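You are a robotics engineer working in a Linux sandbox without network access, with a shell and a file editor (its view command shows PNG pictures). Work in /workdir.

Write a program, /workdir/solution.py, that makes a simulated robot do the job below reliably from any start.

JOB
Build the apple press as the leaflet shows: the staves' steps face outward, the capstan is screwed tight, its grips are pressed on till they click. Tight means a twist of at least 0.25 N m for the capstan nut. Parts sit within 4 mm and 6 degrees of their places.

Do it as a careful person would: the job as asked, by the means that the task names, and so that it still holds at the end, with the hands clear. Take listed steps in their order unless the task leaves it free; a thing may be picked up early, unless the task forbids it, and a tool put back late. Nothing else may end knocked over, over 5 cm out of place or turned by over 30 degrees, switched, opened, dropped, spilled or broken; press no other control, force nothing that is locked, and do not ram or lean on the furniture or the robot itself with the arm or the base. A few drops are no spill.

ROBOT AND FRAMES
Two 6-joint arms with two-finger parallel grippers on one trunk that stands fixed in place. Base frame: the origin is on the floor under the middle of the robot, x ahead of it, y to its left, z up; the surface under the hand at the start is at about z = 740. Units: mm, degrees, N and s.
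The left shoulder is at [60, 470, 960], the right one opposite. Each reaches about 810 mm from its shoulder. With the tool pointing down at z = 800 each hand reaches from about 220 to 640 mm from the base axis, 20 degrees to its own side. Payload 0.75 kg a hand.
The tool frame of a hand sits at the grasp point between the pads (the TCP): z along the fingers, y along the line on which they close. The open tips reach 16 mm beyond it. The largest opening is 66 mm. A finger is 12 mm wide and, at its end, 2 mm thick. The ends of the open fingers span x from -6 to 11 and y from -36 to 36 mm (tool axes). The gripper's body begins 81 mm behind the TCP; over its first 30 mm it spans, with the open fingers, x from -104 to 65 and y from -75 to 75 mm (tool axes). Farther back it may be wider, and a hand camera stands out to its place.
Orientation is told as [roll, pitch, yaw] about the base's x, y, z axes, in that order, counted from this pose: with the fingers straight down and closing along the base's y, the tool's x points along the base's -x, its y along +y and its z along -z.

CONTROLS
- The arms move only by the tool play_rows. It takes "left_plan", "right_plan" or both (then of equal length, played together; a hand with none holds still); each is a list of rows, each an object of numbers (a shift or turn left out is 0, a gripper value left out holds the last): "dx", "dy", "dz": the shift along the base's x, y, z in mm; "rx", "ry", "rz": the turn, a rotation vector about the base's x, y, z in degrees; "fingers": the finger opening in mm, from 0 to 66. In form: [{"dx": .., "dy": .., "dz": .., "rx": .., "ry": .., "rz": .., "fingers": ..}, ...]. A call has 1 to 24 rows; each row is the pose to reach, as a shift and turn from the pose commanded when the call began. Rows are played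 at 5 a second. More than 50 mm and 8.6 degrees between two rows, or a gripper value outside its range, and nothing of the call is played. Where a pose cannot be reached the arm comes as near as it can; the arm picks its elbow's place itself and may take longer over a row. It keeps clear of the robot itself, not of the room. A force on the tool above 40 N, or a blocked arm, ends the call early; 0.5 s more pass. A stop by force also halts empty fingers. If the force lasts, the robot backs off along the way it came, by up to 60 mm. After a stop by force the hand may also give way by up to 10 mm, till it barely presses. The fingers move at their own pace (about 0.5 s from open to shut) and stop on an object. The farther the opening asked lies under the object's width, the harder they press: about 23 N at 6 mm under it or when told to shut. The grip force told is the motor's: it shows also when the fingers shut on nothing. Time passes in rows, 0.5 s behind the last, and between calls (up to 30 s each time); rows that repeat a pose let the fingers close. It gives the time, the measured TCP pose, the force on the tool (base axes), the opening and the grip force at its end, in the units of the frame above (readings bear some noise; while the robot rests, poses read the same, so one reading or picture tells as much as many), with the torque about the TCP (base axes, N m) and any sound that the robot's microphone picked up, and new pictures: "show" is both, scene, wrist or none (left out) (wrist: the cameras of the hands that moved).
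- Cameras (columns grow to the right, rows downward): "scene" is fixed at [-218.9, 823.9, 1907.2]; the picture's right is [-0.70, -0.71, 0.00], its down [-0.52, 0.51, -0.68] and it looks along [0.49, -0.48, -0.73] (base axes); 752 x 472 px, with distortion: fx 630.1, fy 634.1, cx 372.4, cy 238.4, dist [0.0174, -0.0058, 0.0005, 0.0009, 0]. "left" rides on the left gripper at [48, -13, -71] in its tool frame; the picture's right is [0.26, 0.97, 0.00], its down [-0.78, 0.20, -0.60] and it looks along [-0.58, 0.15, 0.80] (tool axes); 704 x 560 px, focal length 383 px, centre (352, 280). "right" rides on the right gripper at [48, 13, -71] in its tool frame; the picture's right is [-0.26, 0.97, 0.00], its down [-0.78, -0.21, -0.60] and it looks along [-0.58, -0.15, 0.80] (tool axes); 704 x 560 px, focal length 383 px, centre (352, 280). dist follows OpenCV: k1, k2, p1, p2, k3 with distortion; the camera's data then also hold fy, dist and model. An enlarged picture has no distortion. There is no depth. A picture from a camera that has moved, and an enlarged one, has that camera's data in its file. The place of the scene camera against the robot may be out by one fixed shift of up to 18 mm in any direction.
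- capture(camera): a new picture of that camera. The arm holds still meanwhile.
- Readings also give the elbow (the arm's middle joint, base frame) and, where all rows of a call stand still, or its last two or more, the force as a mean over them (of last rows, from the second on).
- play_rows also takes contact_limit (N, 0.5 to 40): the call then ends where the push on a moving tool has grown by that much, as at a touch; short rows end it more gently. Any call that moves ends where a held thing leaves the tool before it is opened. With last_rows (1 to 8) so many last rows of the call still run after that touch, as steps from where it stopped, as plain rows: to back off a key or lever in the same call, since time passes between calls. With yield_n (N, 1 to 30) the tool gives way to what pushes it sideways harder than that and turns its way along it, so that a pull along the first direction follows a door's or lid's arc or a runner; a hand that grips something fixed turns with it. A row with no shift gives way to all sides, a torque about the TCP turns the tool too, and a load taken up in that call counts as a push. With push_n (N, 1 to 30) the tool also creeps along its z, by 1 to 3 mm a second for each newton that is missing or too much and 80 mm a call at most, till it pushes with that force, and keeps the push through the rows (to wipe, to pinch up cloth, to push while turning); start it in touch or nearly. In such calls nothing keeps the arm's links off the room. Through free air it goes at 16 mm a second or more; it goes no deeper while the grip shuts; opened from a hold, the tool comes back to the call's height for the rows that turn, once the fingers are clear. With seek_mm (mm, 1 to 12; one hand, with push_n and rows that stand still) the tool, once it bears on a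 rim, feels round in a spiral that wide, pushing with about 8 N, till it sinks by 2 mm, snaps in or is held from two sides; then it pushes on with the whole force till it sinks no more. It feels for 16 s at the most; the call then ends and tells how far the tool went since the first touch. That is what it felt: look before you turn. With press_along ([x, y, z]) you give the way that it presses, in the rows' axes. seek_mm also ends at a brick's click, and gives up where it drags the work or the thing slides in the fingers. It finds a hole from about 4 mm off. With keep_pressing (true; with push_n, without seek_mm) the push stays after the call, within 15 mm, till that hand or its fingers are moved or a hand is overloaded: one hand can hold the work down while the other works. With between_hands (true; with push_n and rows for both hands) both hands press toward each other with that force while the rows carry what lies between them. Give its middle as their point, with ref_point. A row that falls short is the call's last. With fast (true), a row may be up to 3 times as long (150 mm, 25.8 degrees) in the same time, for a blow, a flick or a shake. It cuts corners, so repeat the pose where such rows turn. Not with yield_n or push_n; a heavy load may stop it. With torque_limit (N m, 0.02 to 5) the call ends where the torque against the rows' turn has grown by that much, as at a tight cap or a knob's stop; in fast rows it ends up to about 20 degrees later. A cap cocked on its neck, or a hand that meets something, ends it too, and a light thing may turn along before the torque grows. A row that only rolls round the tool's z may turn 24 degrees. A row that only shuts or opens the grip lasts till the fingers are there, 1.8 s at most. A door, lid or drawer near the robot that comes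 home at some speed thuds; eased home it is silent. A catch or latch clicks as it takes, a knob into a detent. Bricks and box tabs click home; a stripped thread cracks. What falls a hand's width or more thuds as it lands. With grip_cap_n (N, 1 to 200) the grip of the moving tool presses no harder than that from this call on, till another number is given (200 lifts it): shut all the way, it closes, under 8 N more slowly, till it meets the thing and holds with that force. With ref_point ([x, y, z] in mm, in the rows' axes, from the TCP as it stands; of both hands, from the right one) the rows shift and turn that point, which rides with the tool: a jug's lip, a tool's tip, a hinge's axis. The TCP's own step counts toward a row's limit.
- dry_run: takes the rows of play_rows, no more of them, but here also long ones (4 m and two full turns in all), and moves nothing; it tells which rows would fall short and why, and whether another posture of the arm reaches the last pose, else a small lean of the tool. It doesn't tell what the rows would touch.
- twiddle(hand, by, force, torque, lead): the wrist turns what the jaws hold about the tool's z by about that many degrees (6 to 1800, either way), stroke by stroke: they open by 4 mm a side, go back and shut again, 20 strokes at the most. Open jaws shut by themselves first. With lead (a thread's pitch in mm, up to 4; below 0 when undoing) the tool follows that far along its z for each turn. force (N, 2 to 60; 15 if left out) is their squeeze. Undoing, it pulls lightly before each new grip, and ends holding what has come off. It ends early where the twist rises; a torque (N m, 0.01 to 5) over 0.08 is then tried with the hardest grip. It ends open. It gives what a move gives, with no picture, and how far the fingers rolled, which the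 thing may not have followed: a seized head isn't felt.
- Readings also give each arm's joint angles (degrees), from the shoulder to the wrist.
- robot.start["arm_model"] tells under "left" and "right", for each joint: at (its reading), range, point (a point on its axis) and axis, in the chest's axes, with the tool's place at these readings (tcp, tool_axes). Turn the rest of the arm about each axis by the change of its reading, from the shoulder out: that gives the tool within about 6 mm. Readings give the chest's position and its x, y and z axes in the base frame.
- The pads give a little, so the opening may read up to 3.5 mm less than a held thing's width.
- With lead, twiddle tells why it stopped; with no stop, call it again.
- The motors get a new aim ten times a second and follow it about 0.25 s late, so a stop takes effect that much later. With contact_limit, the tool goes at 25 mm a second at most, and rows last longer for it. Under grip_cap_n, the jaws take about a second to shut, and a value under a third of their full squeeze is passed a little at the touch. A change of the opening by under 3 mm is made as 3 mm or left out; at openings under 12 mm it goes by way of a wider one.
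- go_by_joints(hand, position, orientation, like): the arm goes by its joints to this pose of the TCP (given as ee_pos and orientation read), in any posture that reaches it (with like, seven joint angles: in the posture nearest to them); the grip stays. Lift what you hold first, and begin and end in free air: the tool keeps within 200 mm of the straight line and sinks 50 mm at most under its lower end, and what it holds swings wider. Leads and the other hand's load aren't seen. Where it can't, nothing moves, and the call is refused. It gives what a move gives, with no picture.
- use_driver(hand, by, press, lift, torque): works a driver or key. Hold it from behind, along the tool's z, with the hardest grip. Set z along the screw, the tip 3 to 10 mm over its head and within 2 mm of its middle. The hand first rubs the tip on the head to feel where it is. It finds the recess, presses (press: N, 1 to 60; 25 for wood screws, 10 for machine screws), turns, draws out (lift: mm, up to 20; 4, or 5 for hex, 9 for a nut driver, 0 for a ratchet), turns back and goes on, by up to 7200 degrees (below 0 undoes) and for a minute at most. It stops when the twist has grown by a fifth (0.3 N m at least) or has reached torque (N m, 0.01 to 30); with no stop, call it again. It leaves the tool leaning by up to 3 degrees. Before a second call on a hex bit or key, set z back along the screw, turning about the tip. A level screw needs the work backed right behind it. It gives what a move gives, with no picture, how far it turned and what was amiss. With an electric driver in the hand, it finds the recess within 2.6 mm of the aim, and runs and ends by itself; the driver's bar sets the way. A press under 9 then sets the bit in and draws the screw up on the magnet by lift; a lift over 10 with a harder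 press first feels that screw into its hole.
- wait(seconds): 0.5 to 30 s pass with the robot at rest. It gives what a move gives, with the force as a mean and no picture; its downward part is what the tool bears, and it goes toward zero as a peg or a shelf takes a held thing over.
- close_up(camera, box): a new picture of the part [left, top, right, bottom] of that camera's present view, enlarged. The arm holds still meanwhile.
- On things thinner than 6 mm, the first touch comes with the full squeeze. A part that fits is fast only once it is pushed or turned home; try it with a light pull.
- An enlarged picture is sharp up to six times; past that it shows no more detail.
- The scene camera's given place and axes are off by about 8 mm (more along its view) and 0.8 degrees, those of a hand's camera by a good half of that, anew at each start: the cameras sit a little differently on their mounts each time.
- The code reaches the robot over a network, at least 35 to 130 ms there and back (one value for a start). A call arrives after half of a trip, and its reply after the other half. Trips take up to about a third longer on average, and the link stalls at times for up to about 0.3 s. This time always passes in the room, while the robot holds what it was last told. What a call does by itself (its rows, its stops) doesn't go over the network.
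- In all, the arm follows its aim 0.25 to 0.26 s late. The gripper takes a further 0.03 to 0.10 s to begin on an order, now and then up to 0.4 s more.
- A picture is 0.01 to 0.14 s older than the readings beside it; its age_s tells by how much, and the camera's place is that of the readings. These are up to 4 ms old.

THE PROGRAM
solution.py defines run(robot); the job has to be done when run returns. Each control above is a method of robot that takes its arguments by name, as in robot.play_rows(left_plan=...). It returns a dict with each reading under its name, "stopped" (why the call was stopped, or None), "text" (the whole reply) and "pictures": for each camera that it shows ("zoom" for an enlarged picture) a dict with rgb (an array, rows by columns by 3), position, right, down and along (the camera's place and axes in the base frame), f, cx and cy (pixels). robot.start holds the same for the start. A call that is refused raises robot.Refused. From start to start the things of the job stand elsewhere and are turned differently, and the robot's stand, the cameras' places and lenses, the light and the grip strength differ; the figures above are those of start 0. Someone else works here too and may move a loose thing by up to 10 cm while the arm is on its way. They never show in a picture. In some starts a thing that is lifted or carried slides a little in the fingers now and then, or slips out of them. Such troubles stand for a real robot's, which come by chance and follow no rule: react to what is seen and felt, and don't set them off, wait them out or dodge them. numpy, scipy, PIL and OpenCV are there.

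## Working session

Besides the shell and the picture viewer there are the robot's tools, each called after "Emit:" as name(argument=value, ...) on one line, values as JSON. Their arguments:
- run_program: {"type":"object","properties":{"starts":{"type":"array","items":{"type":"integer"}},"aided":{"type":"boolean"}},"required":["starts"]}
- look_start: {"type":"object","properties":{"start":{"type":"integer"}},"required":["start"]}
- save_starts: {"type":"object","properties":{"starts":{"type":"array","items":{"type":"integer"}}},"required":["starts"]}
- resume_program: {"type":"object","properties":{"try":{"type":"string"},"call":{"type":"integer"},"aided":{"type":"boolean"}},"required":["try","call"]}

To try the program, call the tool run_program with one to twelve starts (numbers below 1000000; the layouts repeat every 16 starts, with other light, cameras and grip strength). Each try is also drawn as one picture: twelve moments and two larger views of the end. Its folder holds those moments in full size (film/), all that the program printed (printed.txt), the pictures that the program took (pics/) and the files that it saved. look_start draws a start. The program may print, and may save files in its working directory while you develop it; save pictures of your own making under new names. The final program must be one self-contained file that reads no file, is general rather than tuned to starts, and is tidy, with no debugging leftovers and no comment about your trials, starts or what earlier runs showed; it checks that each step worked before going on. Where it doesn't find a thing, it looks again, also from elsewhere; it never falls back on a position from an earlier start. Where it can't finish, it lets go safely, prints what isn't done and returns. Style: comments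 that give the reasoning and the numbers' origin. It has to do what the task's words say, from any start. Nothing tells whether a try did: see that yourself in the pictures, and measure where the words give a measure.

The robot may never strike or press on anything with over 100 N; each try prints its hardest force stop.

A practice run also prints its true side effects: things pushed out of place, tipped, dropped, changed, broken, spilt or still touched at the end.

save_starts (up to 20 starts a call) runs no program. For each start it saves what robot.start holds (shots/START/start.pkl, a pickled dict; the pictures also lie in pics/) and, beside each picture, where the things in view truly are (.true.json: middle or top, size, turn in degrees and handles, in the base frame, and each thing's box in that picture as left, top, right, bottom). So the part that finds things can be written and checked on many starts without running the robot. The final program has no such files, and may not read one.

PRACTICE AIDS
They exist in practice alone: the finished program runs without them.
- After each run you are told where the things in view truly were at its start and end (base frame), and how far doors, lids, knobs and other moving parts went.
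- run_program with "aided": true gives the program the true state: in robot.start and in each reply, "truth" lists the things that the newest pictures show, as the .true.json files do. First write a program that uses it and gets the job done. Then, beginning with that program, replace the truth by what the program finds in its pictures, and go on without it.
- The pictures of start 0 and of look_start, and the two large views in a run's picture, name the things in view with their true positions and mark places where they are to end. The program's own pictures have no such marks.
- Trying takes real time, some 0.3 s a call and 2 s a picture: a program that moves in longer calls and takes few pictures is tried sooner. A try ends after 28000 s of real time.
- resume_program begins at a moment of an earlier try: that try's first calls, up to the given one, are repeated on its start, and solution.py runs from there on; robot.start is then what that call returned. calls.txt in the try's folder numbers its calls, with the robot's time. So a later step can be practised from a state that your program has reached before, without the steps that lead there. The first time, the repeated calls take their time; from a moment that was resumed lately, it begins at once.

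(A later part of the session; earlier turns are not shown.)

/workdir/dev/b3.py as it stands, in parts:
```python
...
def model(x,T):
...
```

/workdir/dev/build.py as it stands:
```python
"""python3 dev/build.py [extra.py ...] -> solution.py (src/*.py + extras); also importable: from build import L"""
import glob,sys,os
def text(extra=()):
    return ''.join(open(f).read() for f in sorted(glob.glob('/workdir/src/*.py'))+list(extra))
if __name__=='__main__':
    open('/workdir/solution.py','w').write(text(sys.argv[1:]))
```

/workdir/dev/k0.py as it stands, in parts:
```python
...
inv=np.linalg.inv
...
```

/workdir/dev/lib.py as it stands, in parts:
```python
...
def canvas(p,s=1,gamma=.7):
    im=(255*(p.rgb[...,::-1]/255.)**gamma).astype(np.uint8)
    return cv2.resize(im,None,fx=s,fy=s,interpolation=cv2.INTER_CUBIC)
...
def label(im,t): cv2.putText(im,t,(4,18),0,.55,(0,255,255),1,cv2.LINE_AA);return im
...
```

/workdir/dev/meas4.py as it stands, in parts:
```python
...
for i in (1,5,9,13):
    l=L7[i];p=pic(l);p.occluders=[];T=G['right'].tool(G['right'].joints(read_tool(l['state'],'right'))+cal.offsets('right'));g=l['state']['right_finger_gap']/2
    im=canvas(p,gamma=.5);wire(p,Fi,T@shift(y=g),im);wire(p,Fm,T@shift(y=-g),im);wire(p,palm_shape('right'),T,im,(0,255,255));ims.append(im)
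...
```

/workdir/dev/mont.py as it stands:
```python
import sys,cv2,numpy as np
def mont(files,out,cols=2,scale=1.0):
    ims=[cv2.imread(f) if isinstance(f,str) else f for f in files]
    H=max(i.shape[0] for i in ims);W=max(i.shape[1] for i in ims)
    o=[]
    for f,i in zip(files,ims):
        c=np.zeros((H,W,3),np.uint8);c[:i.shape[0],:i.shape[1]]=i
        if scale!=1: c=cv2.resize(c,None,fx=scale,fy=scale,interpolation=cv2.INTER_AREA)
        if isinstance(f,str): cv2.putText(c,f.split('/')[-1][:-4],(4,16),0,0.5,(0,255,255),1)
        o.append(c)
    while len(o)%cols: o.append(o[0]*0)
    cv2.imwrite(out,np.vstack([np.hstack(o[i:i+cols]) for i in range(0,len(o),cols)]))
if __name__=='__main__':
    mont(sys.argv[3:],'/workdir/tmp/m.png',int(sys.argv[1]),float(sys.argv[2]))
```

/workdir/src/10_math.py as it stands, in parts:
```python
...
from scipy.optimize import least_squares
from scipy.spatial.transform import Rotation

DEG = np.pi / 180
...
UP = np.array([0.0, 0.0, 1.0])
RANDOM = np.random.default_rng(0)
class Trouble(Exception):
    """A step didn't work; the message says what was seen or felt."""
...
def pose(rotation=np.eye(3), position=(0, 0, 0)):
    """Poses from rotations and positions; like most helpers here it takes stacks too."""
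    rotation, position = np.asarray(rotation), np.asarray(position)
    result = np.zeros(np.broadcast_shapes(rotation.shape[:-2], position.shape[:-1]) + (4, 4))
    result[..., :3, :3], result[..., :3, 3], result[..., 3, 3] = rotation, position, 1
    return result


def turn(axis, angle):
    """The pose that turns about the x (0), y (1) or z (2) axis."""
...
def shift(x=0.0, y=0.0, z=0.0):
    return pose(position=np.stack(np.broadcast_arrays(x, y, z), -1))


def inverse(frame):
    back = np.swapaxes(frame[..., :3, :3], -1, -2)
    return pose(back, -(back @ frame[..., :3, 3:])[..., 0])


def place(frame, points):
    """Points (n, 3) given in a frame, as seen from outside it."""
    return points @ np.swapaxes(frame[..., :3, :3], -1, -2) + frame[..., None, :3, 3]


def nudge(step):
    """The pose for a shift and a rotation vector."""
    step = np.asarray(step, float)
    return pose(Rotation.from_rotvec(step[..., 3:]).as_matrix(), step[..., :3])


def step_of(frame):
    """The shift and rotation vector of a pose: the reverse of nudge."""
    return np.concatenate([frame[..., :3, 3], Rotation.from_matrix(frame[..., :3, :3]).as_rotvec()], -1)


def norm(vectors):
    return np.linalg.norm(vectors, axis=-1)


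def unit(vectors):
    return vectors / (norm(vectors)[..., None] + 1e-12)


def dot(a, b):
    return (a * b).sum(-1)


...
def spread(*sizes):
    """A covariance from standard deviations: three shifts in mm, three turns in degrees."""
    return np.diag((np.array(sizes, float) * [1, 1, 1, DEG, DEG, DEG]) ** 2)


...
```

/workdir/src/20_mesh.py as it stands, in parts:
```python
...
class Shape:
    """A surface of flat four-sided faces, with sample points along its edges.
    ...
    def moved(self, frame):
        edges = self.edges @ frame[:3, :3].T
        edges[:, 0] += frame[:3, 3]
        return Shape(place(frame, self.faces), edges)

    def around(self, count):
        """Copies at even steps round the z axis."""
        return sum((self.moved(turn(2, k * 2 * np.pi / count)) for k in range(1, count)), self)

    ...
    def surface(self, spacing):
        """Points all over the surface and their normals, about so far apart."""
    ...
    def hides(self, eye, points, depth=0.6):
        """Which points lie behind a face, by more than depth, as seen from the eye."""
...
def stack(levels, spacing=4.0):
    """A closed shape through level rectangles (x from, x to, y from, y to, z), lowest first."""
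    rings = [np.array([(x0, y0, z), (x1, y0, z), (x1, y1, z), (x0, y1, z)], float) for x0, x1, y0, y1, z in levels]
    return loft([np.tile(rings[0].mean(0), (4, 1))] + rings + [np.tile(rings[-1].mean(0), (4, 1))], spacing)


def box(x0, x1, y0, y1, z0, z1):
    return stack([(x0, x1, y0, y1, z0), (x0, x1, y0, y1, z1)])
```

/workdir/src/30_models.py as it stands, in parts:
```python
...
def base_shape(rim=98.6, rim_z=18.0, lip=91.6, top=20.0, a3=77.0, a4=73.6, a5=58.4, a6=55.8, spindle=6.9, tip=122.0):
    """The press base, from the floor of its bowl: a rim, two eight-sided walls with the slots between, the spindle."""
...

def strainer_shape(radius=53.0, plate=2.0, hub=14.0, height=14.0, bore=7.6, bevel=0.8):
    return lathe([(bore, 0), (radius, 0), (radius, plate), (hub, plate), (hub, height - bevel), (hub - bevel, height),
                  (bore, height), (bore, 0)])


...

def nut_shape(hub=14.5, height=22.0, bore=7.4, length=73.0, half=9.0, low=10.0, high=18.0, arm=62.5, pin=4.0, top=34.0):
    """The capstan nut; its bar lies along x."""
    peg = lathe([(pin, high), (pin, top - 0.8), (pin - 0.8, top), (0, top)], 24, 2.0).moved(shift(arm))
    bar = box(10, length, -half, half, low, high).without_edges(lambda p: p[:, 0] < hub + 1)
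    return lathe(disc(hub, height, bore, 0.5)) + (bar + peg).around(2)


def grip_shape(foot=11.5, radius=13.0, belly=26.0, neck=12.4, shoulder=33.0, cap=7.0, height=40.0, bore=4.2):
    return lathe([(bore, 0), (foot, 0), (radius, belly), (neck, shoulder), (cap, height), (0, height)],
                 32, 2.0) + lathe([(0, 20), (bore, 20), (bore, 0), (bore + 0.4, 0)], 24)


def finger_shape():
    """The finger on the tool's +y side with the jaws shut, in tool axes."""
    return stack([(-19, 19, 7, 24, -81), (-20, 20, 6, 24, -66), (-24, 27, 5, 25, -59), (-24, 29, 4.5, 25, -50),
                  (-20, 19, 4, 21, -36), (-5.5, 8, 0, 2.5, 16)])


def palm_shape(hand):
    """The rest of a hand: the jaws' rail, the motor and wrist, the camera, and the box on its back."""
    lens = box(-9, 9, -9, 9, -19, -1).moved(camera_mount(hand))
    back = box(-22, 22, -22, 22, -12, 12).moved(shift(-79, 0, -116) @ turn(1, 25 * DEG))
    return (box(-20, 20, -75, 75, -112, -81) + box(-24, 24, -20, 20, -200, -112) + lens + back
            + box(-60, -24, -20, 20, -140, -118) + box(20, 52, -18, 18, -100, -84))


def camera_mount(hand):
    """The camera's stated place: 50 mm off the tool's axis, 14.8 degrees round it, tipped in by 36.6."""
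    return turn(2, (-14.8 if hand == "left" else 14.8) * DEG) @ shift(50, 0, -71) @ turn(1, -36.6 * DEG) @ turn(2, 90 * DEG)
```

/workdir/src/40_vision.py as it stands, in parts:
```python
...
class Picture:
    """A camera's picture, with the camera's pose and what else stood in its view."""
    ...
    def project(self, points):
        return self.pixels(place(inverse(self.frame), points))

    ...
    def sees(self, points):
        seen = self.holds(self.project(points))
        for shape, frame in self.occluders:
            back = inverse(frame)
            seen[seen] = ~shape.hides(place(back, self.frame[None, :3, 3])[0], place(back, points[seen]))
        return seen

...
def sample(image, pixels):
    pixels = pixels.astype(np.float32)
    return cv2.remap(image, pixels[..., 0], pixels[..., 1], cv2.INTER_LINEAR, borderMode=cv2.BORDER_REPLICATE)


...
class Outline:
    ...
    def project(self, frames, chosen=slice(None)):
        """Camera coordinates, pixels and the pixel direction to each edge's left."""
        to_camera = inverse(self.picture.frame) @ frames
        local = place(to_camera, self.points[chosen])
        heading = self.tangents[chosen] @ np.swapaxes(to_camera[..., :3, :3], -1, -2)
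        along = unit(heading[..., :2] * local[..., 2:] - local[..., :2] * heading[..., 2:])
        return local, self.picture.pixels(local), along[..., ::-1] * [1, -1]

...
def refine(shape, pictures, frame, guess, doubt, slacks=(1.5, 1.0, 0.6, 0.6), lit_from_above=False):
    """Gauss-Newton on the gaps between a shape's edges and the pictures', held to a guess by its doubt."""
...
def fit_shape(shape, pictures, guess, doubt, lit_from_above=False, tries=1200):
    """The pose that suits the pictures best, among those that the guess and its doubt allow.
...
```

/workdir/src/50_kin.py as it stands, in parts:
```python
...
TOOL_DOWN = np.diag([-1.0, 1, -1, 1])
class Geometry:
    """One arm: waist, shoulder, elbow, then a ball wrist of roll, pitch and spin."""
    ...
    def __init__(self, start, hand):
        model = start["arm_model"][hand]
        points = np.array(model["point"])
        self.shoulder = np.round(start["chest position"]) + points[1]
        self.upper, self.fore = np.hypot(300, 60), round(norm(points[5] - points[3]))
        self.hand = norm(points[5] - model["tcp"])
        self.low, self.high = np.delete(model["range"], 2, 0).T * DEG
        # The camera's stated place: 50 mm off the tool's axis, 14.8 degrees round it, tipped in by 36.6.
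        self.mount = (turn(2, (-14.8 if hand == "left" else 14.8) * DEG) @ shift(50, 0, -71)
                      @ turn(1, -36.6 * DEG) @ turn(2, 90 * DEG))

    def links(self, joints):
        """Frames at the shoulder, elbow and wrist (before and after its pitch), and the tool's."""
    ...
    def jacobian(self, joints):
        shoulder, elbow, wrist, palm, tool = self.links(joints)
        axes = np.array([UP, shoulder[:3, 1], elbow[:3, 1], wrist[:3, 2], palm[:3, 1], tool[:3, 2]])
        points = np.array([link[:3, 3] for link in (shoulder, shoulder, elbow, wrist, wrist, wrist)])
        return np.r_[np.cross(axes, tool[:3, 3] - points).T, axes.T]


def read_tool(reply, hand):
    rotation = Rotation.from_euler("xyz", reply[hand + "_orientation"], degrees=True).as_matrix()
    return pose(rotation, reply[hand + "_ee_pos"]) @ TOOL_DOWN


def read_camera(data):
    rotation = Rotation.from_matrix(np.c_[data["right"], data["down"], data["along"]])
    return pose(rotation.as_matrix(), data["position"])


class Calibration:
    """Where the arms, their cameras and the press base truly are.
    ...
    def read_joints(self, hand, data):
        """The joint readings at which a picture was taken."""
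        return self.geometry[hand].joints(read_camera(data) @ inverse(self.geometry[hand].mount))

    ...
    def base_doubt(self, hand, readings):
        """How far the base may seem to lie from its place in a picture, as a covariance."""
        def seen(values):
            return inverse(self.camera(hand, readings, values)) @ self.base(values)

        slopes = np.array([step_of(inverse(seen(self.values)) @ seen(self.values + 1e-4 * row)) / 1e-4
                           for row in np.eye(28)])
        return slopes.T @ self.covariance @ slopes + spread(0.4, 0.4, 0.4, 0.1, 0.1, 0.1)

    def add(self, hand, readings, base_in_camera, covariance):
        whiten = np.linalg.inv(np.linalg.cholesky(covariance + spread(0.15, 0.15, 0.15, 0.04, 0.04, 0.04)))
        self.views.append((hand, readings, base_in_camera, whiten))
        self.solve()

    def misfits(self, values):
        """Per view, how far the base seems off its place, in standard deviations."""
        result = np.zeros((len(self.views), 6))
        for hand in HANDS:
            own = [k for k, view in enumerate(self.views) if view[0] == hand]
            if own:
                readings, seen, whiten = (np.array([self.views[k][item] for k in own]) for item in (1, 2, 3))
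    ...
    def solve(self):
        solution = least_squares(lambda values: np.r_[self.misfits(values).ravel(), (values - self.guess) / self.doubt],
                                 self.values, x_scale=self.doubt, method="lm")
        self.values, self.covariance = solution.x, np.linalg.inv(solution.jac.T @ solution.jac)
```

```bash
cd /workdir; python3 - <<'EOF'
s=open('src/50_kin.py').read()
s=s.replace('''        # The camera's stated place: 50 mm off the tool's axis, 14.8 degrees round it, tipped in by 36.6.
        self.mount = (turn(2, (-14.8 if hand == "left" else 14.8) * DEG) @ shift(50, 0, -71)
                      @ turn(1, -36.6 * DEG) @ turn(2, 90 * DEG))
''','''        self.mount = camera_mount(hand)
''').replace('''        self.low, self.high = np.delete(model["range"], 2, 0).T * DEG
''','')
open('src/50_kin.py','w').write(s)
s=open('src/20_mesh.py').read()
s=s.replace('''    def around(self, count):''','''    def mirrored(self):
        """The mirror image in y."""
        return Shape(self.faces[:, ::-1] * [1, -1, 1], self.edges[:, [0, 1, 3, 2]] * [1, -1, 1])

    def around(self, count):''')
open('src/20_mesh.py','w').write(s)
s=open('src/30_models.py').read()
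i=s.index('def finger_shape');j=s.index('def camera_mount')
s=s[:i]+'''def finger_shape():
    """The finger on the tool's +y side with the jaws shut, in tool axes."""
    return stack([(-19, 19, 8, 24, -81), (-20, 20, 7, 24, -66), (-25, 27, 5.5, 25, -59), (-24.5, 29.5, 4.5, 25, -50),
                  (-20, 19.5, 4, 21.5, -36), (-5, 7.5, 0, 2.3, 16)])


def palm_shape(hand):
    """The rest of a hand: the jaws' rail, the motor and wrist, the camera, and the box on its back."""
    lens = box(-9, 9, -9, 9, -19, -1).moved(camera_mount(hand))
    back = box(-23, 23, -22, 22, -13, 13).moved(shift(-81, 0, -118) @ turn(1, 25 * DEG))
    return (box(-20, 20, -75, 75, -102, -79) + box(-28, 28, -28, 28, -215, -102) + lens + back
            + box(-60, -28, -20, 20, -140, -118) + box(20, 52, -18, 18, -100, -84))


'''+s[j:]
s=s.replace("plate=2.0, hub=14.0, height=14.0, bore=7.6, bevel=0.8","plate=2.0, hub=14.2, height=14.0, bore=7.6, bevel=0.4")
s=s.replace("hub=14.5, height=22.0, bore=7.4, length=73.0, half=9.0, low=10.0, high=18.0, arm=62.5, pin=4.0","hub=14.7, height=22.0, bore=7.4, length=73.0, half=8.3, low=10.0, high=17.8, arm=62.0, pin=3.9")
s=s.replace("foot=11.5, radius=13.0, belly=26.0, neck=12.4, shoulder=33.0","foot=11.6, radius=12.8, belly=30.0, neck=12.5, shoulder=33.0")
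s+='''

FINGERS = (finger_shape(), finger_shape().mirrored())
'''
open('src/30_models.py','w').write(s)
EOF
cat > src/55_arm.py <<'EOF'


# ---------------------------------------------------------------- moving a soft arm

OPEN = 66.0


class Stopped(Trouble):
    """The robot ended a move by itself."""


class Friction:
    """How far a joint's aim must lie beyond the place where it is to stop.

    A joint sags with its load, and sticks within a band that widens with the load. The
    figures come from slow moves up and down; each settled move refines them.
    """

    def __init__(self):
        # Per joint, in degrees: sag per N m, band, band per N m, and a rest that follows what is carried.
        self.values = np.array([[0, 0.12, 0, 0], [-0.185, 0.73, 0.062, 0], [-0.14, 0.25, 0.08, 0],
                                [0, 0.12, 0, 0], [-0.5, 0.2, 0, 0], [0, 0.15, 0, 0]]) * DEG
        doubt = np.array([[0, 0.04, 0, 0.02], [0.02, 0.15, 0.015, 0.08], [0.04, 0.1, 0.02, 0.08],
                          [0, 0.05, 0, 0.05], [0.3, 0.06, 0, 0.05], [0, 0.05, 0, 0.05]]) * DEG
        self.covariance = doubt[:, :, None] ** 2 * np.eye(4)

    @staticmethod
    def terms(load, way):
        return np.stack([load, way, way * abs(load), np.ones_like(load)], -1)

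    def lead(self, load, way):
        return dot(self.terms(load, way), self.values)

    def learn(self, load, way, lead, noise):
        for joint in np.nonzero(way)[0]:
            terms, covariance = self.terms(load, way)[joint], self.covariance[joint]
            covariance[3, 3] += (0.015 * DEG) ** 2
            variance = terms @ covariance @ terms + noise[joint] ** 2
            surprise = lead[joint] - terms @ self.values[joint]
            if surprise ** 2 < 12 * variance:
                gain = covariance @ terms / variance
                self.values[joint] += gain * surprise
                covariance -= np.outer(gain, gain) * variance


class Arm:
    """One arm, commanded in true joint angles."""

    # Readings kept well inside the joints' ranges, away from a straight elbow or wrist,
    # and from postures in which the hand comes near its own arm.
    LOWEST = np.array([-110, -40, 33, -165, 14, -168]) * DEG
    HIGHEST = np.array([110, 67, 145, 165, 114, 168]) * DEG

    def __init__(self, robot, hand, calibration):
        self.robot, self.hand, self.calibration = robot, hand, calibration
        self.geometry, self.friction = calibration.geometry[hand], Friction()
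        self.reply = {key: value for key, value in robot.start.items() if key.startswith(hand)}
        self.aim = None  # the pose last commanded, from which rows count
        self.payload = 0.0
        self.sounds = ""

    @property
    def offsets(self):
        return self.calibration.offsets(self.hand)

    @property
    def readings(self):
        return self.geometry.joints(read_tool(self.reply, self.hand))

    @property
    def joints(self):
        return self.readings + self.offsets

    @property
    def tool(self):
        return self.geometry.tool(self.joints)

    @property
    def gap(self):
        return self.reply[self.hand + "_finger_gap"]

    def allows(self, joints):
        return ((joints - self.offsets > self.LOWEST) & (joints - self.offsets < self.HIGHEST)).all(-1)

    def strain(self, joints):
        """A cost that grows toward the limits; a nearly straight elbow is the least exact."""
        room = np.minimum(joints - self.offsets - self.LOWEST, self.HIGHEST - joints + self.offsets)
        return dot(np.exp(-np.maximum(room, 0) / (np.array([6, 4, 12, 10, 8, 8]) * DEG)), [1, 1, 2, 1, 1.5, 1])

    def load(self, joints):
        """Gravity's torque on each joint in N m, from rough masses in kg."""
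        shoulder, elbow, wrist, palm, tool = self.geometry.links(joints)
        at = [link[..., :3, 3] for link in (shoulder, elbow, wrist, tool)]
        masses = [(1, 0.8, 0.3 * at[0] + 0.7 * at[1]), (2, 0.75, 0.38 * at[1] + 0.62 * at[2]),
                  (4, 0.75, 0.57 * at[2] + 0.43 * at[3]), (4, self.payload, at[3])]
        result = np.zeros(np.shape(joints))
        for joint, link in ((1, shoulder), (2, elbow), (4, palm)):
            for last, mass, centre in masses:
                if last >= joint:
                    result[..., joint] += 9.81e-3 * mass * dot(np.cross(UP, centre - link[..., :3, 3]), link[..., :3, 1])
        return result

    def note(self, reply):
        self.reply.update({key: value for key, value in reply.items() if key.startswith(self.hand)})
        self.sounds += " ".join(map(str, np.atleast_1d(reply.get("sound") or [])))

    def anchor(self):
        """Command the present pose outright, since rows count from a pose that no reading tells."""
        self.aim = self.geometry.tool(self.readings + self.friction.lead(self.load(self.joints), np.zeros(6)))
        angles = Rotation.from_matrix((self.aim @ TOOL_DOWN)[:3, :3]).as_euler("xyz", degrees=True)
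        self.note(self.robot.go_by_joints(hand=self.hand, position=self.aim[:3, 3].tolist(), orientation=angles.tolist()))

    def play(self, path, ways, fingers=None):
        """Play true joint angles as rows, each led by what friction asks for the way that its joints go."""
        if self.aim is None:
            self.anchor()
        aims = []
        for aim in self.geometry.tool(path - self.offsets + self.friction.lead(self.load(path), ways)):
            last = aims[-1] if aims else self.aim
            step = step_of(inverse(last) @ aim)
            pieces = int(max(norm(step[:3]) / 48, norm(step[3:]) / (8.3 * DEG))) + 1
            aims += [last @ nudge(step * k / pieces) for k in range(1, pieces + 1)]
        for first in range(0, len(aims), 24):
            rows = []
            for aim in aims[first:first + 24]:
                change = np.r_[aim[:3, 3] - self.aim[:3, 3], step_of(aim @ inverse(self.aim))[3:] / DEG]
                rows.append(dict(zip(("dx", "dy", "dz", "rx", "ry", "rz"), change.tolist())))
                if fingers is not None:
                    rows[-1]["fingers"] = float(fingers)
            reply = self.robot.play_rows(**{self.hand + "_plan": rows})
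            self.note(reply)
            self.aim = aim
            if reply["stopped"]:
                self.aim = None
                raise Stopped(f"the {self.hand} arm was stopped: {reply['stopped']}")

    def follow(self, path, fingers=None, free=True, hold=2):
        """Go along joint angles, one row each, and rest with the aim in the middle of the sticking band.

        An aim left at the band's edge would let the arm creep on. Only a free move teaches
        the friction model.
        """
        start = self.joints
        steps = np.diff(np.r_[[start], path], axis=0)
        ways = np.clip(steps / (0.02 * DEG), -1, 1)
        path = np.r_[[start], path, np.repeat(path[-1:], hold + 1, 0)]
        ways = np.r_[0.8 * ways[:1], ways, np.repeat(ways[-1:], hold, 0), np.zeros((1, 6))]
        lead = self.friction.lead(self.load(path[-1]), ways[-2])
        self.play(path, ways, fingers)
        if free:
            went = (self.joints - path[max(len(path) - hold - 6, 0)]) * ways[-2]
            # Each call's aim comes out some 0.35 mm and 0.15 degrees off.
            noise = np.sqrt(np.linalg.inv(self.geometry.jacobian(path[-1])) ** 2 @ np.repeat([0.35, 0.15 * DEG], 3) ** 2)
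            way = np.where((went > 0.03 * DEG) & (abs(ways[-2]) == 1), ways[-2], 0)
            self.friction.learn(self.load(path[-1]), way, lead + path[-1] - self.joints, noise + 0.03 * DEG)

    def travel(self, corners, fingers=None, speed=30.0):
        """Go through joint-space corners, easing in and out of each leg; speed is in mm a row."""
        path, last = [], self.joints
        for corner in corners:
            rows = int(1.5 * self.distance(last, corner) / speed) + 2
            path += [last + (corner - last) * (1 - np.cos(np.pi * k / rows)) / 2 for k in range(1, rows + 1)]
            last = corner
        self.follow(np.array(path), fingers)

    @staticmethod
    def distance(first, second):
        """About how far the hand's parts travel between two postures."""
        return norm((second - first) * [600, 600, 400, 260, 260, 200])

    def line(self, start, end, speed):
        """Joint angles along a straight line between tool poses."""
        step = step_of(inverse(start) @ end)
        rows = int((norm(step[:3]) + 100 * norm(step[3:])) / speed) + 1
        return self.geometry.joints(start @ nudge(step * np.arange(1, rows + 1)[:, None] / rows))

    def slide(self, tool, speed=8.0, fingers=None, free=True):
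        path = self.line(self.tool, tool, speed)
        slack = np.array([5, 2, 5, 6, 6, 4]) * DEG
        if (path - self.offsets < self.LOWEST - slack).any() or (path - self.offsets > self.HIGHEST + slack).any():
            raise Trouble(f"the {self.hand} arm can't reach that far")
        self.follow(path, fingers, free)

    def settle(self, tool, point=np.zeros(3), within=0.6, tries=4):
        """Correct till a point that rides with the tool is over its place; height may be off by more."""
        for _ in range(tries):
            error = (place(self.tool, point[None]) - place(tool, point[None]))[0]
            if norm(error * [1, 1, 0.4]) < within and norm(step_of(inverse(tool) @ self.tool)[3:]) < 0.6 * DEG:
                break
            self.follow(self.geometry.joints(tool)[None])

    def set_fingers(self, opening, rows=3):
        self.play(np.repeat(self.joints[None], rows, 0), np.zeros((rows, 6)), opening)
EOF
cat > src/60_space.py <<'EOF'


# ---------------------------------------------------------------- free space

class Relief:
    """The height of everything on the table, on a 1 mm grid, and the same grown sideways by several reaches."""

    CORNER, SIZE = np.array([150, -800]), np.array([850, 1600])
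    REACHES = np.array([0, 1, 2, 3, 4, 6, 8, 11, 15, 20, 25])
    FAR = 25.0

    def __init__(self, table, things):
        self.table = table
        top = np.zeros(self.SIZE[::-1], np.int16)  # in quarter millimetres
        faces = [place(frame, shape.faces[shape.normals @ frame[2, :3] > 0.01]) for shape, frame in things]
        for face in sorted(np.concatenate(faces), key=lambda face: face[:, 2].max()):
            corners = np.round((face[:, :2] - self.CORNER) * 16).astype(np.int32)
            cv2.fillConvexPoly(top, corners, max(int(4 * (face[:, 2].max() - table)), 0), shift=4)
        layers = []
        for reach in range(self.REACHES[-1] + 1):
            if reach in self.REACHES:
                layers.append(top)
            top = cv2.dilate(top, cv2.getStructuringElement(cv2.MORPH_RECT if reach % 2 else cv2.MORPH_CROSS, (3, 3)))
        self.layers = cv2.merge(layers).reshape(-1, len(layers))

    def cells(self, points):
        index = np.clip(points[..., :2] - self.CORNER + 0.5, 0, self.SIZE - 1).astype(np.int32)
        return index[..., 1] * self.SIZE[0] + index[..., 0]

    def height(self, points, layer=0):
        return self.table + self.layers[self.cells(points), layer] / 4

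    def clearance(self, points):
        """Each point's distance from the nearest thing, up to FAR; below zero inside one."""
        cells, level = self.cells(points), points[..., 2] - self.table
        near = level - self.layers[cells, -1] / 4 < self.FAR
        above = (level[near, None] - self.layers[cells[near]] / 4).astype(np.float32)
        beside = np.hypot(np.maximum(above[:, 1:], 0), (self.REACHES[:-1] + 0.5).astype(np.float32)).min(1)
        result = np.full(level.shape, self.FAR)
        result[near] = np.minimum(np.minimum(above[:, 0], beside), self.FAR)
        return result

    def shows(self, eyes, points):
        """Whether the line from each point to its eye runs free."""
        heading = unit(eyes - points)[..., None, :]
        along = points[..., None, :] + heading * np.r_[8:60:5, 60:200:9][:, None]
        return (along[..., 2] > self.height(along)).all(-1)


class Body:
    """Points on an arm and what it carries, to try against a relief."""

    def __init__(self, arm):
        self.arm = arm
        self.fingers = [finger.surface(5.0)[0] for finger in FINGERS]
        self.palm = palm_shape(arm.hand).surface(11.0)[0]
        self.forearm = box(-28, 28, -32, 32, -200, 25).surface(22.0)[0]

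    def clearance(self, relief, joints, gap, cargo=np.zeros((0, 3))):
        """The least clearance at each posture. The farther a point is from the fingertips, the more room it is given."""
        points = np.r_[self.fingers[0] + [0, gap / 2, 0], self.fingers[1] - [0, gap / 2, 0], self.palm, cargo]
        padding = 0.03 * np.maximum(-points[:, 2], 0)
        _, _, wrist, _, tool = self.arm.geometry.links(joints)
        return np.minimum((relief.clearance(place(tool, points)) - padding).min(-1),
                          relief.clearance(place(wrist, self.forearm)).min(-1) - 8)

    def route(self, relief, goal, gap, cargo=np.zeros((0, 3)), margin=16.0):
        """Corners of a free way in joint space, from a road map whose legs are tried only when used."""
        arm, start = self.arm, self.arm.joints
        ends = np.array([start, goal])
        tight = self.clearance(relief, ends, gap, cargo) - 1.5

        def free(first, second):
            path = first + (second - first) * np.linspace(0, 1, int(arm.distance(first, second) / 12) + 3)[:, None]
            # Near an end that is itself in a tight place, the margin starts from what there is.
            needed = np.minimum((tight + 0.2 * arm.distance(path[:, None], ends)).min(1), margin)
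            return (self.clearance(relief, path, gap, cargo) >= needed).all()

        if free(start, goal):
            return [goal]
        raised = [arm.geometry.joints(shift(z=rise) @ arm.geometry.tool(ends)) for rise in (30, 60, 100, 150, 220)]
        between = start + (goal - start) * RANDOM.uniform(-0.1, 1.1, (300, 1)).clip(0, 1)
        between += (RANDOM.normal([0, -12, 3, 0, -4, 0], [8, 12, 14, 12, 14, 14], (300, 6))
                    * RANDOM.uniform(0.3, 1.5, (300, 1)) * DEG)
        nodes = np.concatenate(raised + [between])
        nodes = nodes[arm.allows(nodes)]
        nodes = np.r_[ends, nodes[self.clearance(relief, nodes, gap, cargo) > margin]]
        cost, tried = arm.distance(nodes[:, None], nodes) + 60, set()
        cost[0, 1] = np.inf
        for _ in range(500):
            before = dijkstra(cost, indices=0, return_predecessors=True)[1]
            chain = [1]
            while chain[0] > 0:
                chain.insert(0, before[chain[0]])
            if chain[0] < 0:
                break
            for leg in zip(chain, chain[1:]):
                if leg not in tried and not free(*nodes[list(leg)]):
                    cost[leg] = np.inf
                    break
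                tried.add(leg)
            else:
                return list(nodes[chain[1:]])
        raise Trouble(f"the {arm.hand} arm finds no free way")


def finger_occluders(tool, gap):
    """The fingers, a little nearer to the camera and to each other than they are, so that their edges are hidden too."""
    return [(finger, tool @ shift(0.6, side * (gap / 2 - 0.7), 0.7)) for finger, side in zip(FINGERS, (1, -1))] + [
        (finger, tool @ shift(0.6, side * (gap / 2 + 0.7), 0.7)) for finger, side in zip(FINGERS, (1, -1))]


def vantage_points(arm, targets, distances, elevations, count=4000):
    """Random reachable postures whose camera has one of the targets in the part of its picture above the fingers."""
    targets = np.atleast_2d(targets)
    targets = targets[RANDOM.integers(len(targets), size=count)]
    bearing, roll = RANDOM.uniform(-np.pi, np.pi, (2, count))
    looking = (pose(position=targets) @ turn(2, bearing) @ turn(1, (90 + RANDOM.uniform(*elevations, count)) * DEG)
               @ turn(2, roll) @ shift(z=-RANDOM.uniform(*distances, count)))
    cameras = looking @ turn(1, RANDOM.normal(0, 4, count) * DEG) @ turn(0, -RANDOM.uniform(12, 22, count) * DEG)
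    joints = arm.geometry.joints(cameras @ inverse(arm.calibration.mount(arm.hand)))
    return joints[arm.allows(joints)]


def in_view(arm, joints, points, relief=None):
    """Per posture and point, whether the camera would show it past the open fingers."""
    mount, tools = arm.calibration.mount(arm.hand), arm.geometry.tool(joints)
    in_tool = place(inverse(tools), points)
    local = place(inverse(mount), in_tool)
    # The picture spans 0.92 and 0.73 of the distance to either side; a margin is left for the arm's errors.
    seen = (abs(local[..., 0]) < 0.85 * local[..., 2]) & (abs(local[..., 1]) < 0.67 * local[..., 2])
    for finger, frame in finger_occluders(np.eye(4), OPEN - 6)[:2]:
        seen[seen] = ~finger.hides(mount[:3, 3] - frame[:3, 3], in_tool[seen] - frame[:3, 3])
    if relief:
        posture, point = np.nonzero(seen)
        seen[seen] = relief.shows((tools @ mount)[posture, :3, 3], points[point])
    return seen
EOF
sed -i 's/^from scipy.spatial.transform import Rotation/from scipy.sparse.csgraph import dijkstra\nfrom scipy.spatial.transform import Rotation/' src/10_math.py
cat > dev/t1.py <<'EOF'
from lib import *
# where is the leaflet relative to the base?  orthophotos of the scene pictures
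ims=[]
RC={0:(365,400),1:(365,300),2:(365,300),3:(365,400),4:(365,300),5:(415,250),6:(365,200),7:(365,400),8:(415,150),9:(415,450),10:(365,400),11:(365,350),12:(415,300),13:(365,200),14:(365,400),15:(415,350)}
for s in range(16):
    d=pickle.load(open(f'shots/{s}/start.pkl','rb'))['pictures']['scene'];p=Picture(d,read_camera(d))
    X,Y=np.meshgrid(np.arange(1200,150,-3.),np.arange(900,-800,-3.),indexing='ij')
    im=sample(canvas(p),p.project(np.stack([X,Y,0*X+740],-1)))
    bx,by=RC[s][0]+120,RC[s][1]-250
    cv2.circle(im,(int((900-by)/3),int((1200-bx)/3)),33,(0,255,0),1)
    for dx in(200,300): cv2.line(im,(0,int((1200-bx-dx)/3)),(600,int((1200-bx-dx)/3)),(0,255,255),1)
    for dy in(-300,0,300): cv2.line(im,(int((900-by-dy)/3),0),(int((900-by-dy)/3),400),(0,255,255),1)
    ims.append(label(im,str(s)))
mont(ims,'tmp/m.png',4,.85)
EOF
python3 dev/t1.py
```

```text
(no output)
```

View /workdir/tmp/m.png

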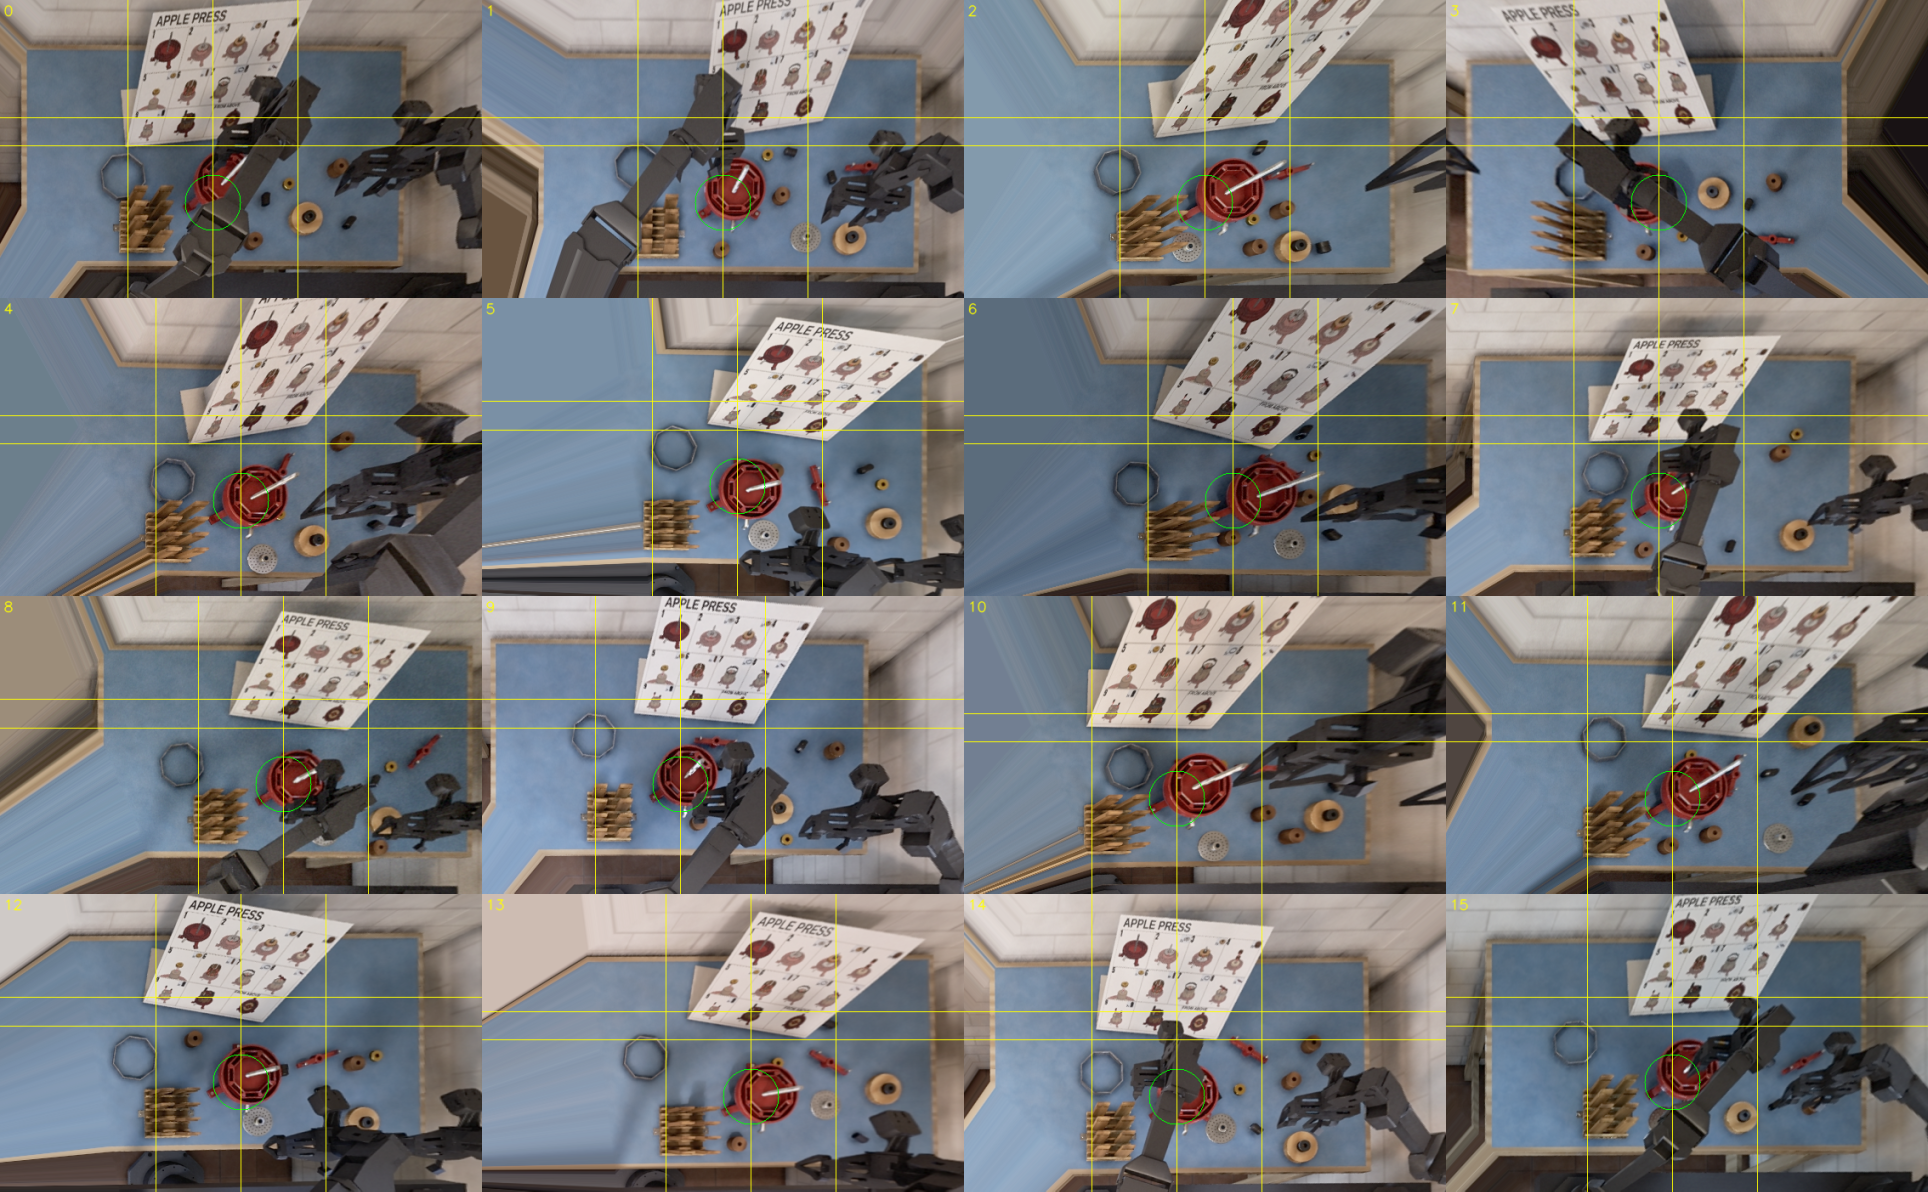

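```bash
cd /workdir
cat > src/70_cell.py <<'EOF'


# ---------------------------------------------------------------- the work cell

TABLE = 740.0  # as told; the calibration says where it truly is
BOWL_FLOOR = 51.1  # above the table
BASE = base_shape()
# The part of the table that the arms can reach.
AREA = np.array([[265, -625], [800, 620]])


class Cell:
    """The two arms, and what is known of the things around them."""

    def __init__(self, robot):
        self.robot = robot
        self.calibration = Calibration({hand: Geometry(robot.start, hand) for hand in HANDS}, [500, 50, TABLE + BOWL_FLOOR])
        self.arms = {hand: Arm(robot, hand, self.calibration) for hand in HANDS}
        self.bodies = {hand: Body(arm) for hand, arm in self.arms.items()}
        self.shots = []
        # Till the table has been looked at, all of it counts as taller than the press, and its far side as tall as the leaflet.
        self.unknown = [(box(200, 1000, -800, 800, TABLE, TABLE + 200) + box(680, 1000, -800, 800, TABLE, TABLE + 280), np.eye(4))]
        self.relief = Relief(TABLE, self.unknown)
        self.away = set()

    @property
    def base(self):
        return self.calibration.base()

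    @property
    def table(self):
        return self.base[2, 3] - BOWL_FLOOR

    def go(self, arm, joints, fingers=None):
        """Bring an arm to a posture by a free way, with the other one out on its own side."""
        for other in self.arms.values():
            if other is not arm:
                self.withdraw(other)
        self.away.discard(arm.hand)
        arm.travel(self.bodies[arm.hand].route(self.relief, joints, max(arm.gap, fingers or 0)), fingers)

    def withdraw(self, arm):
        if arm.hand not in self.away:
            home = np.array([8 if arm.hand == "left" else -8, -18, 98, 0, 85, 0]) * DEG
            arm.travel(self.bodies[arm.hand].route(self.relief, home, OPEN), OPEN, speed=40)
            self.away.add(arm.hand)

    def shoot(self, arm):
        data = self.robot.capture(camera=arm.hand)["pictures"][arm.hand]
        self.shots.append((arm.hand, data, arm.gap))
        return self.picture(*self.shots[-1])

    def picture(self, hand, data, gap):
        camera = self.calibration.camera(hand, self.calibration.read_joints(hand, data))
        return Picture(data, camera, finger_occluders(camera @ inverse(self.calibration.mount(hand)), gap))

    def free_postures(self, arm, joints, count):
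        joints = joints[arm.strain(joints) < 1.0][:count]
        return joints[self.bodies[arm.hand].clearance(self.relief, joints, OPEN) > 15]

    # ---- calibration

    def red_disc(self, picture):
        """The place where the picture looks most like the red base, and the share of the base that shows there."""
        grid = np.moveaxis(np.mgrid[AREA[0, 0]:AREA[1, 0]:4, AREA[0, 1]:AREA[1, 1]:4, 0:1], 0, -1)[:, :, 0] + UP * (TABLE + 66)
        red, green, blue = np.moveaxis(sample(picture.tone, picture.project(grid.reshape(-1, 3)).reshape(*grid.shape[:2], 2)), -1, 0)
        is_red = (red - green > 0.45) & (abs(green - blue) < 0.45 * (red - green))
        seen = picture.sees(grid.reshape(-1, 3)).reshape(red.shape)
        round_patch = cv2.getStructuringElement(cv2.MORPH_ELLIPSE, (51, 51)).astype(np.float32)
        share = cv2.filter2D(seen * (1.5 * is_red - 0.5), -1, round_patch / round_patch.sum(), borderType=cv2.BORDER_CONSTANT)
        best = np.unravel_index(share.argmax(), share.shape)
        return grid[best], share[best]

    def find_base(self):
        """Roughly where the base is, from the first pictures or else from looks along the table."""
        pictures = [self.picture(hand, self.robot.start["pictures"][hand], OPEN) for hand in HANDS]
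        spot, share = max(map(self.red_disc, pictures), key=lambda found: found[1])
        for y in (100, -100, 300, -300, 450, -450):
            if share > 0.25:
                return spot
            arm = self.arms["left" if y > 0 else "right"]
            self.go(arm, self.nearest(arm, vantage_points(arm, [480, y, TABLE], (380, 480), (50, 90))), OPEN)
            spot, share = self.red_disc(self.shoot(arm))
        raise Trouble("the press base isn't to be seen")

    def nearest(self, arm, joints):
        joints = self.free_postures(arm, joints[np.argsort(arm.distance(joints, arm.joints))], 200)
        if not len(joints):
            raise Trouble(f"the {arm.hand} camera can't get a view")
        return joints[0]

    def calibrate(self, arm):
        """Look at the base, each time from where the calibration is least sure, till it predicts what is seen."""
        calibration, hand, good = self.calibration, arm.hand, 0
        for _ in range(18):
            rim = place(self.base, np.array([[75.0, 0, 20], [-75, 0, 20], [0, 75, 20], [0, -75, 20]]))
            joints = vantage_points(arm, rim.mean(0), (240, 430), (36, 88), 12000)
            joints = self.free_postures(arm, joints[in_view(arm, joints, rim).all(1)], 150)
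            if not len(joints):
                raise Trouble(f"the {hand} camera can't get a view of the base")
            doubts = np.sqrt(np.trace(calibration.base_doubt(hand, joints - arm.offsets)[:, :3, :3], axis1=1, axis2=2))
            if good >= 7 and doubts.max() < 1.0:
                return
            self.go(arm, joints[np.argmax(np.log(doubts) - arm.distance(joints, arm.joints) / (4000 if good else 300))], OPEN)
            picture = self.shoot(arm)
            readings = calibration.read_joints(hand, self.shots[-1][1])
            guess, doubt = self.base, calibration.base_doubt(hand, readings)
            if not good:
                spot, share = self.red_disc(picture)
                guess = pose(guess[:3, :3], np.r_[spot[:2], guess[2, 3]])
                doubt = spread(8, 8, 16, 3.5, 3.5, 7)
                if not calibration.views and share > 0.25:
                    calibration.guess[24:26] = calibration.values[24:26] = spot[:2]
            for tries in (1500, 6000):
                fit = fit_shape(BASE, [picture], guess, doubt, True, tries)
                if fit.share > 0.52 and fit.count > 150:
                    good += calibration.add(hand, readings, inverse(picture.frame) @ fit.frame, fit.covariance)
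                    break
        if good < 6:
            raise Trouble(f"the {hand} arm couldn't be calibrated on the base")
EOF
python3 - <<'EOF'
s=open('src/50_kin.py').read()
s=s.replace('''        slopes = np.array([step_of(inverse(seen(self.values)) @ seen(self.values + 1e-4 * row)) / 1e-4
                           for row in np.eye(28)])
        return slopes.T @ self.covariance @ slopes + spread(0.4, 0.4, 0.4, 0.1, 0.1, 0.1)
''','''        back = inverse(seen(self.values))
        slopes = np.stack([step_of(back @ seen(self.values + 1e-4 * row)) / 1e-4 for row in np.eye(28)], -1)
        return slopes @ self.covariance @ np.swapaxes(slopes, -1, -2) + spread(0.4, 0.4, 0.4, 0.1, 0.1, 0.1)
''')
s=s.replace('''    def add(self, hand, readings, base_in_camera, covariance):
''','''    def add(self, hand, readings, base_in_camera, covariance):
        """Take in a view and throw out the one that then fits worst, if it fits badly; gives the gain in views."""
''').replace('''whiten))
        self.solve()
''','''whiten))
        self.solve()
        misfits = norm(self.misfits(self.values))
        if misfits.max() < 7:
            return 1
        del self.views[misfits.argmax()]
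        self.solve()
        return 0
''')
open('src/50_kin.py','w').write(s)
EOF
cat > dev/hook.py <<'EOF'


# ======== development harness (not part of the final program)
import pickle, time, traceback, os
np.set_printoptions(precision=2, suppress=True, linewidth=200)
LOG = []
class Spy:
    def __init__(s, robot, n=0):
        s._r = robot; s.n = n; s.start = robot.start; s.Refused = robot.Refused; s.truth = {}; s.last = None; s.time = 0
    def __getattr__(s, name):
        f = getattr(s._r, name)
        def call(**kw):
            r = f(**kw); s.n += 1; s.last = r; s.time = r.get('time', s.time)
            LOG.append(dict(n=s.n, name=name, kw=kw, r={k: v for k, v in r.items() if k != 'pictures'}))
            if r.get('stopped') or r.get('sound') or 'short' in r.get('text', ''): print('  #%d' % s.n, name, r.get('stopped'), r.get('sound'), [l for l in r['text'].split('\n') if 'short' in l])
            return r
        return call
def dump(name, x):
    with open(name, 'wb') as f: pickle.dump(x, f)
def pack(shots):
    return [(h, {**d, 'rgb': cv2.imencode('.png', d['rgb'])[1]}, *rest) for h, d, *rest in shots]
EOF
cat > dev/m1.py <<'EOF'
def run(robot):
    robot = Spy(robot); c = Cell(robot); t = time.process_time()
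    try:
        spot = c.find_base(); print('base', spot)
        c.calibration.guess[24:26] = c.calibration.values[24:26] = spot[:2]
        for h in sorted(HANDS, key=lambda h: norm(c.arms[h].geometry.shoulder - spot)):
            c.calibrate(c.arms[h]); print(h, len(c.shots), len(c.calibration.views), robot.n, time.process_time() - t)
        u = np.r_[np.tile([DEG] * 6 + [1] * 3 + [DEG] * 3, 2), 1, 1, 1, DEG]
        print((c.calibration.values / u)[[0,1,2,3,4,5,12,13,14,15,16,17,24,25,26,27]], norm(c.calibration.misfits(c.calibration.values)).max())
        grid = np.moveaxis(np.mgrid[285:780:30, -610:600:30, 0:1], 0, -1).reshape(-1, 3) + UP * (c.table + 10)
        relief = Relief(c.table, [(BASE, c.base)])
        grid = grid[relief.height(grid, 8) < c.table + 5]; need = np.full(len(grid), 1.0)
        for h in ('right', 'left'):
            arm = c.arms[h]; own = (grid[:, 1] < c.base[1, 3]) == (h == 'right')
            for k in range(6):
                if (need * own).sum() < 6: break
                q = c.free_postures(arm, vantage_points(arm, grid[own & (need > 0)], (330, 480), (50, 90)), 150)
                eye = (arm.geometry.tool(q) @ c.calibration.mount(h))[:, None, :3, 3]
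                seen = in_view(arm, q, grid, relief) & (norm(eye - grid) < 560) & (unit(eye - grid)[..., 2] > .66)
                b = np.argmax(seen @ (need * own) - arm.distance(q, arm.joints) / 60)
                c.go(arm, q[b], OPEN); c.shoot(arm); need[seen[b]] = 0
            print(h, k, (need * own).sum())
    except Exception: traceback.print_exc()
    print('calls', robot.n, 'time', robot.time, 'cpu', time.process_time() - t)
    dump('data.pkl', dict(shots=pack(c.shots), cal=c.calibration.values, log=LOG))
EOF
python3 dev/build.py dev/hook.py dev/m1.py; python3 -c "import solution"
```

```text
(no output)
```

Emit:
run_program(starts=[1], aided=true)

```text
start 1: the program ran to its end; ended at 209 s after 74 calls; force stops 0; side effects: none; picture: runs/010_start1/film.png
truly, at the start (base frame, mm): strainer plate middle [353.0, -217.0, 747.0], turned -139.0 degrees; pressing board middle [347.0, -362.0, 754.0], turned -173.0 degrees; spacer block middle [305.0, 79.0, 753.0], turned -66.0 degrees; spacer block middle [489.0, -124.0, 753.0], turned 9.0 degrees; thrust collar middle [634.0, -80.0, 744.0], turned -45.0 degrees; stave middle [296.0, 340.0, 798.0], turned -90.0 degrees; stave middle [296.0, 260.0, 798.0], turned -90.0 degrees; stave middle [342.0, 340.0, 798.0], turned -90.0 degrees; stave middle [342.0, 260.0, 798.0], turned -90.0 degrees; stave middle [388.0, 340.0, 798.0], turned -90.0 degrees; stave middle [388.0, 260.0, 798.0], turned -90.0 degrees; stave middle [434.0, 340.0, 798.0], turned -90.0 degrees; stave middle [434.0, 260.0, 798.0], turned -90.0 degrees; basket hoop middle [591.0, 371.0, 748.0], turned 53.0 degrees; capstan nut middle [590.0, -417.0, 757.0], turned -87.0 degrees; capstan grip middle [553.0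, -298.0, 753.0], turned 17.0 degrees
truly, at the end (base frame, mm): strainer plate middle [353.0, -217.0, 747.0], turned -139.0 degrees; pressing board middle [347.0, -362.0, 754.0], turned -173.0 degrees; spacer block middle [305.0, 79.0, 753.0], turned -66.0 degrees; spacer block middle [489.0, -124.0, 753.0], turned 9.0 degrees; thrust collar middle [634.0, -80.0, 744.0], turned -45.0 degrees; stave middle [296.0, 340.0, 798.0], turned -90.0 degrees; stave middle [296.0, 260.0, 798.0], turned -90.0 degrees; stave middle [342.0, 340.0, 798.0], turned -90.0 degrees; stave middle [342.0, 260.0, 798.0], turned -90.0 degrees; stave middle [388.0, 340.0, 798.0], turned -90.0 degrees; stave middle [388.0, 260.0, 798.0], turned -90.0 degrees; stave middle [434.0, 340.0, 798.0], turned -90.0 degrees; stave middle [434.0, 260.0, 798.0], turned -90.0 degrees; basket hoop middle [591.0, 371.0, 748.0], turned 53.0 degrees; capstan nut middle [590.0, -417.0, 757.0], turned -87.0 degrees; capstan grip middle [553.0, -298.0, 753.0], turned 17.0 degrees
base [481.  39. 806.]
left 7 7 25 3.5619910700000004
right 14 14 48 6.050728876
[  0.54  -0.1    0.06   0.42   1.4   -2.34  -1.05  -0.34   0.12   4.04  -1.26   4.87 485.16  55.46 791.4   -0.12] 1.8080041797013147
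right 5 5.0
left 3 2.0
calls 74 time 209.2 cpu 7.075003136
```

```bash
cd /workdir; python3 - <<'EOF'
s=open('src/70_cell.py').read()
s=s.replace('''                    good += calibration.add(''','''                    fit = refine(BASE, [picture], fit.frame, fit.frame, spread(5, 5, 5, 3, 3, 3), (0.8, 0.6, 0.6), True)
                    good += calibration.add(''')
open('src/70_cell.py','w').write(s)
EOF
python3 dev/build.py dev/hook.py dev/m1.py
```

```text
(no output)
```

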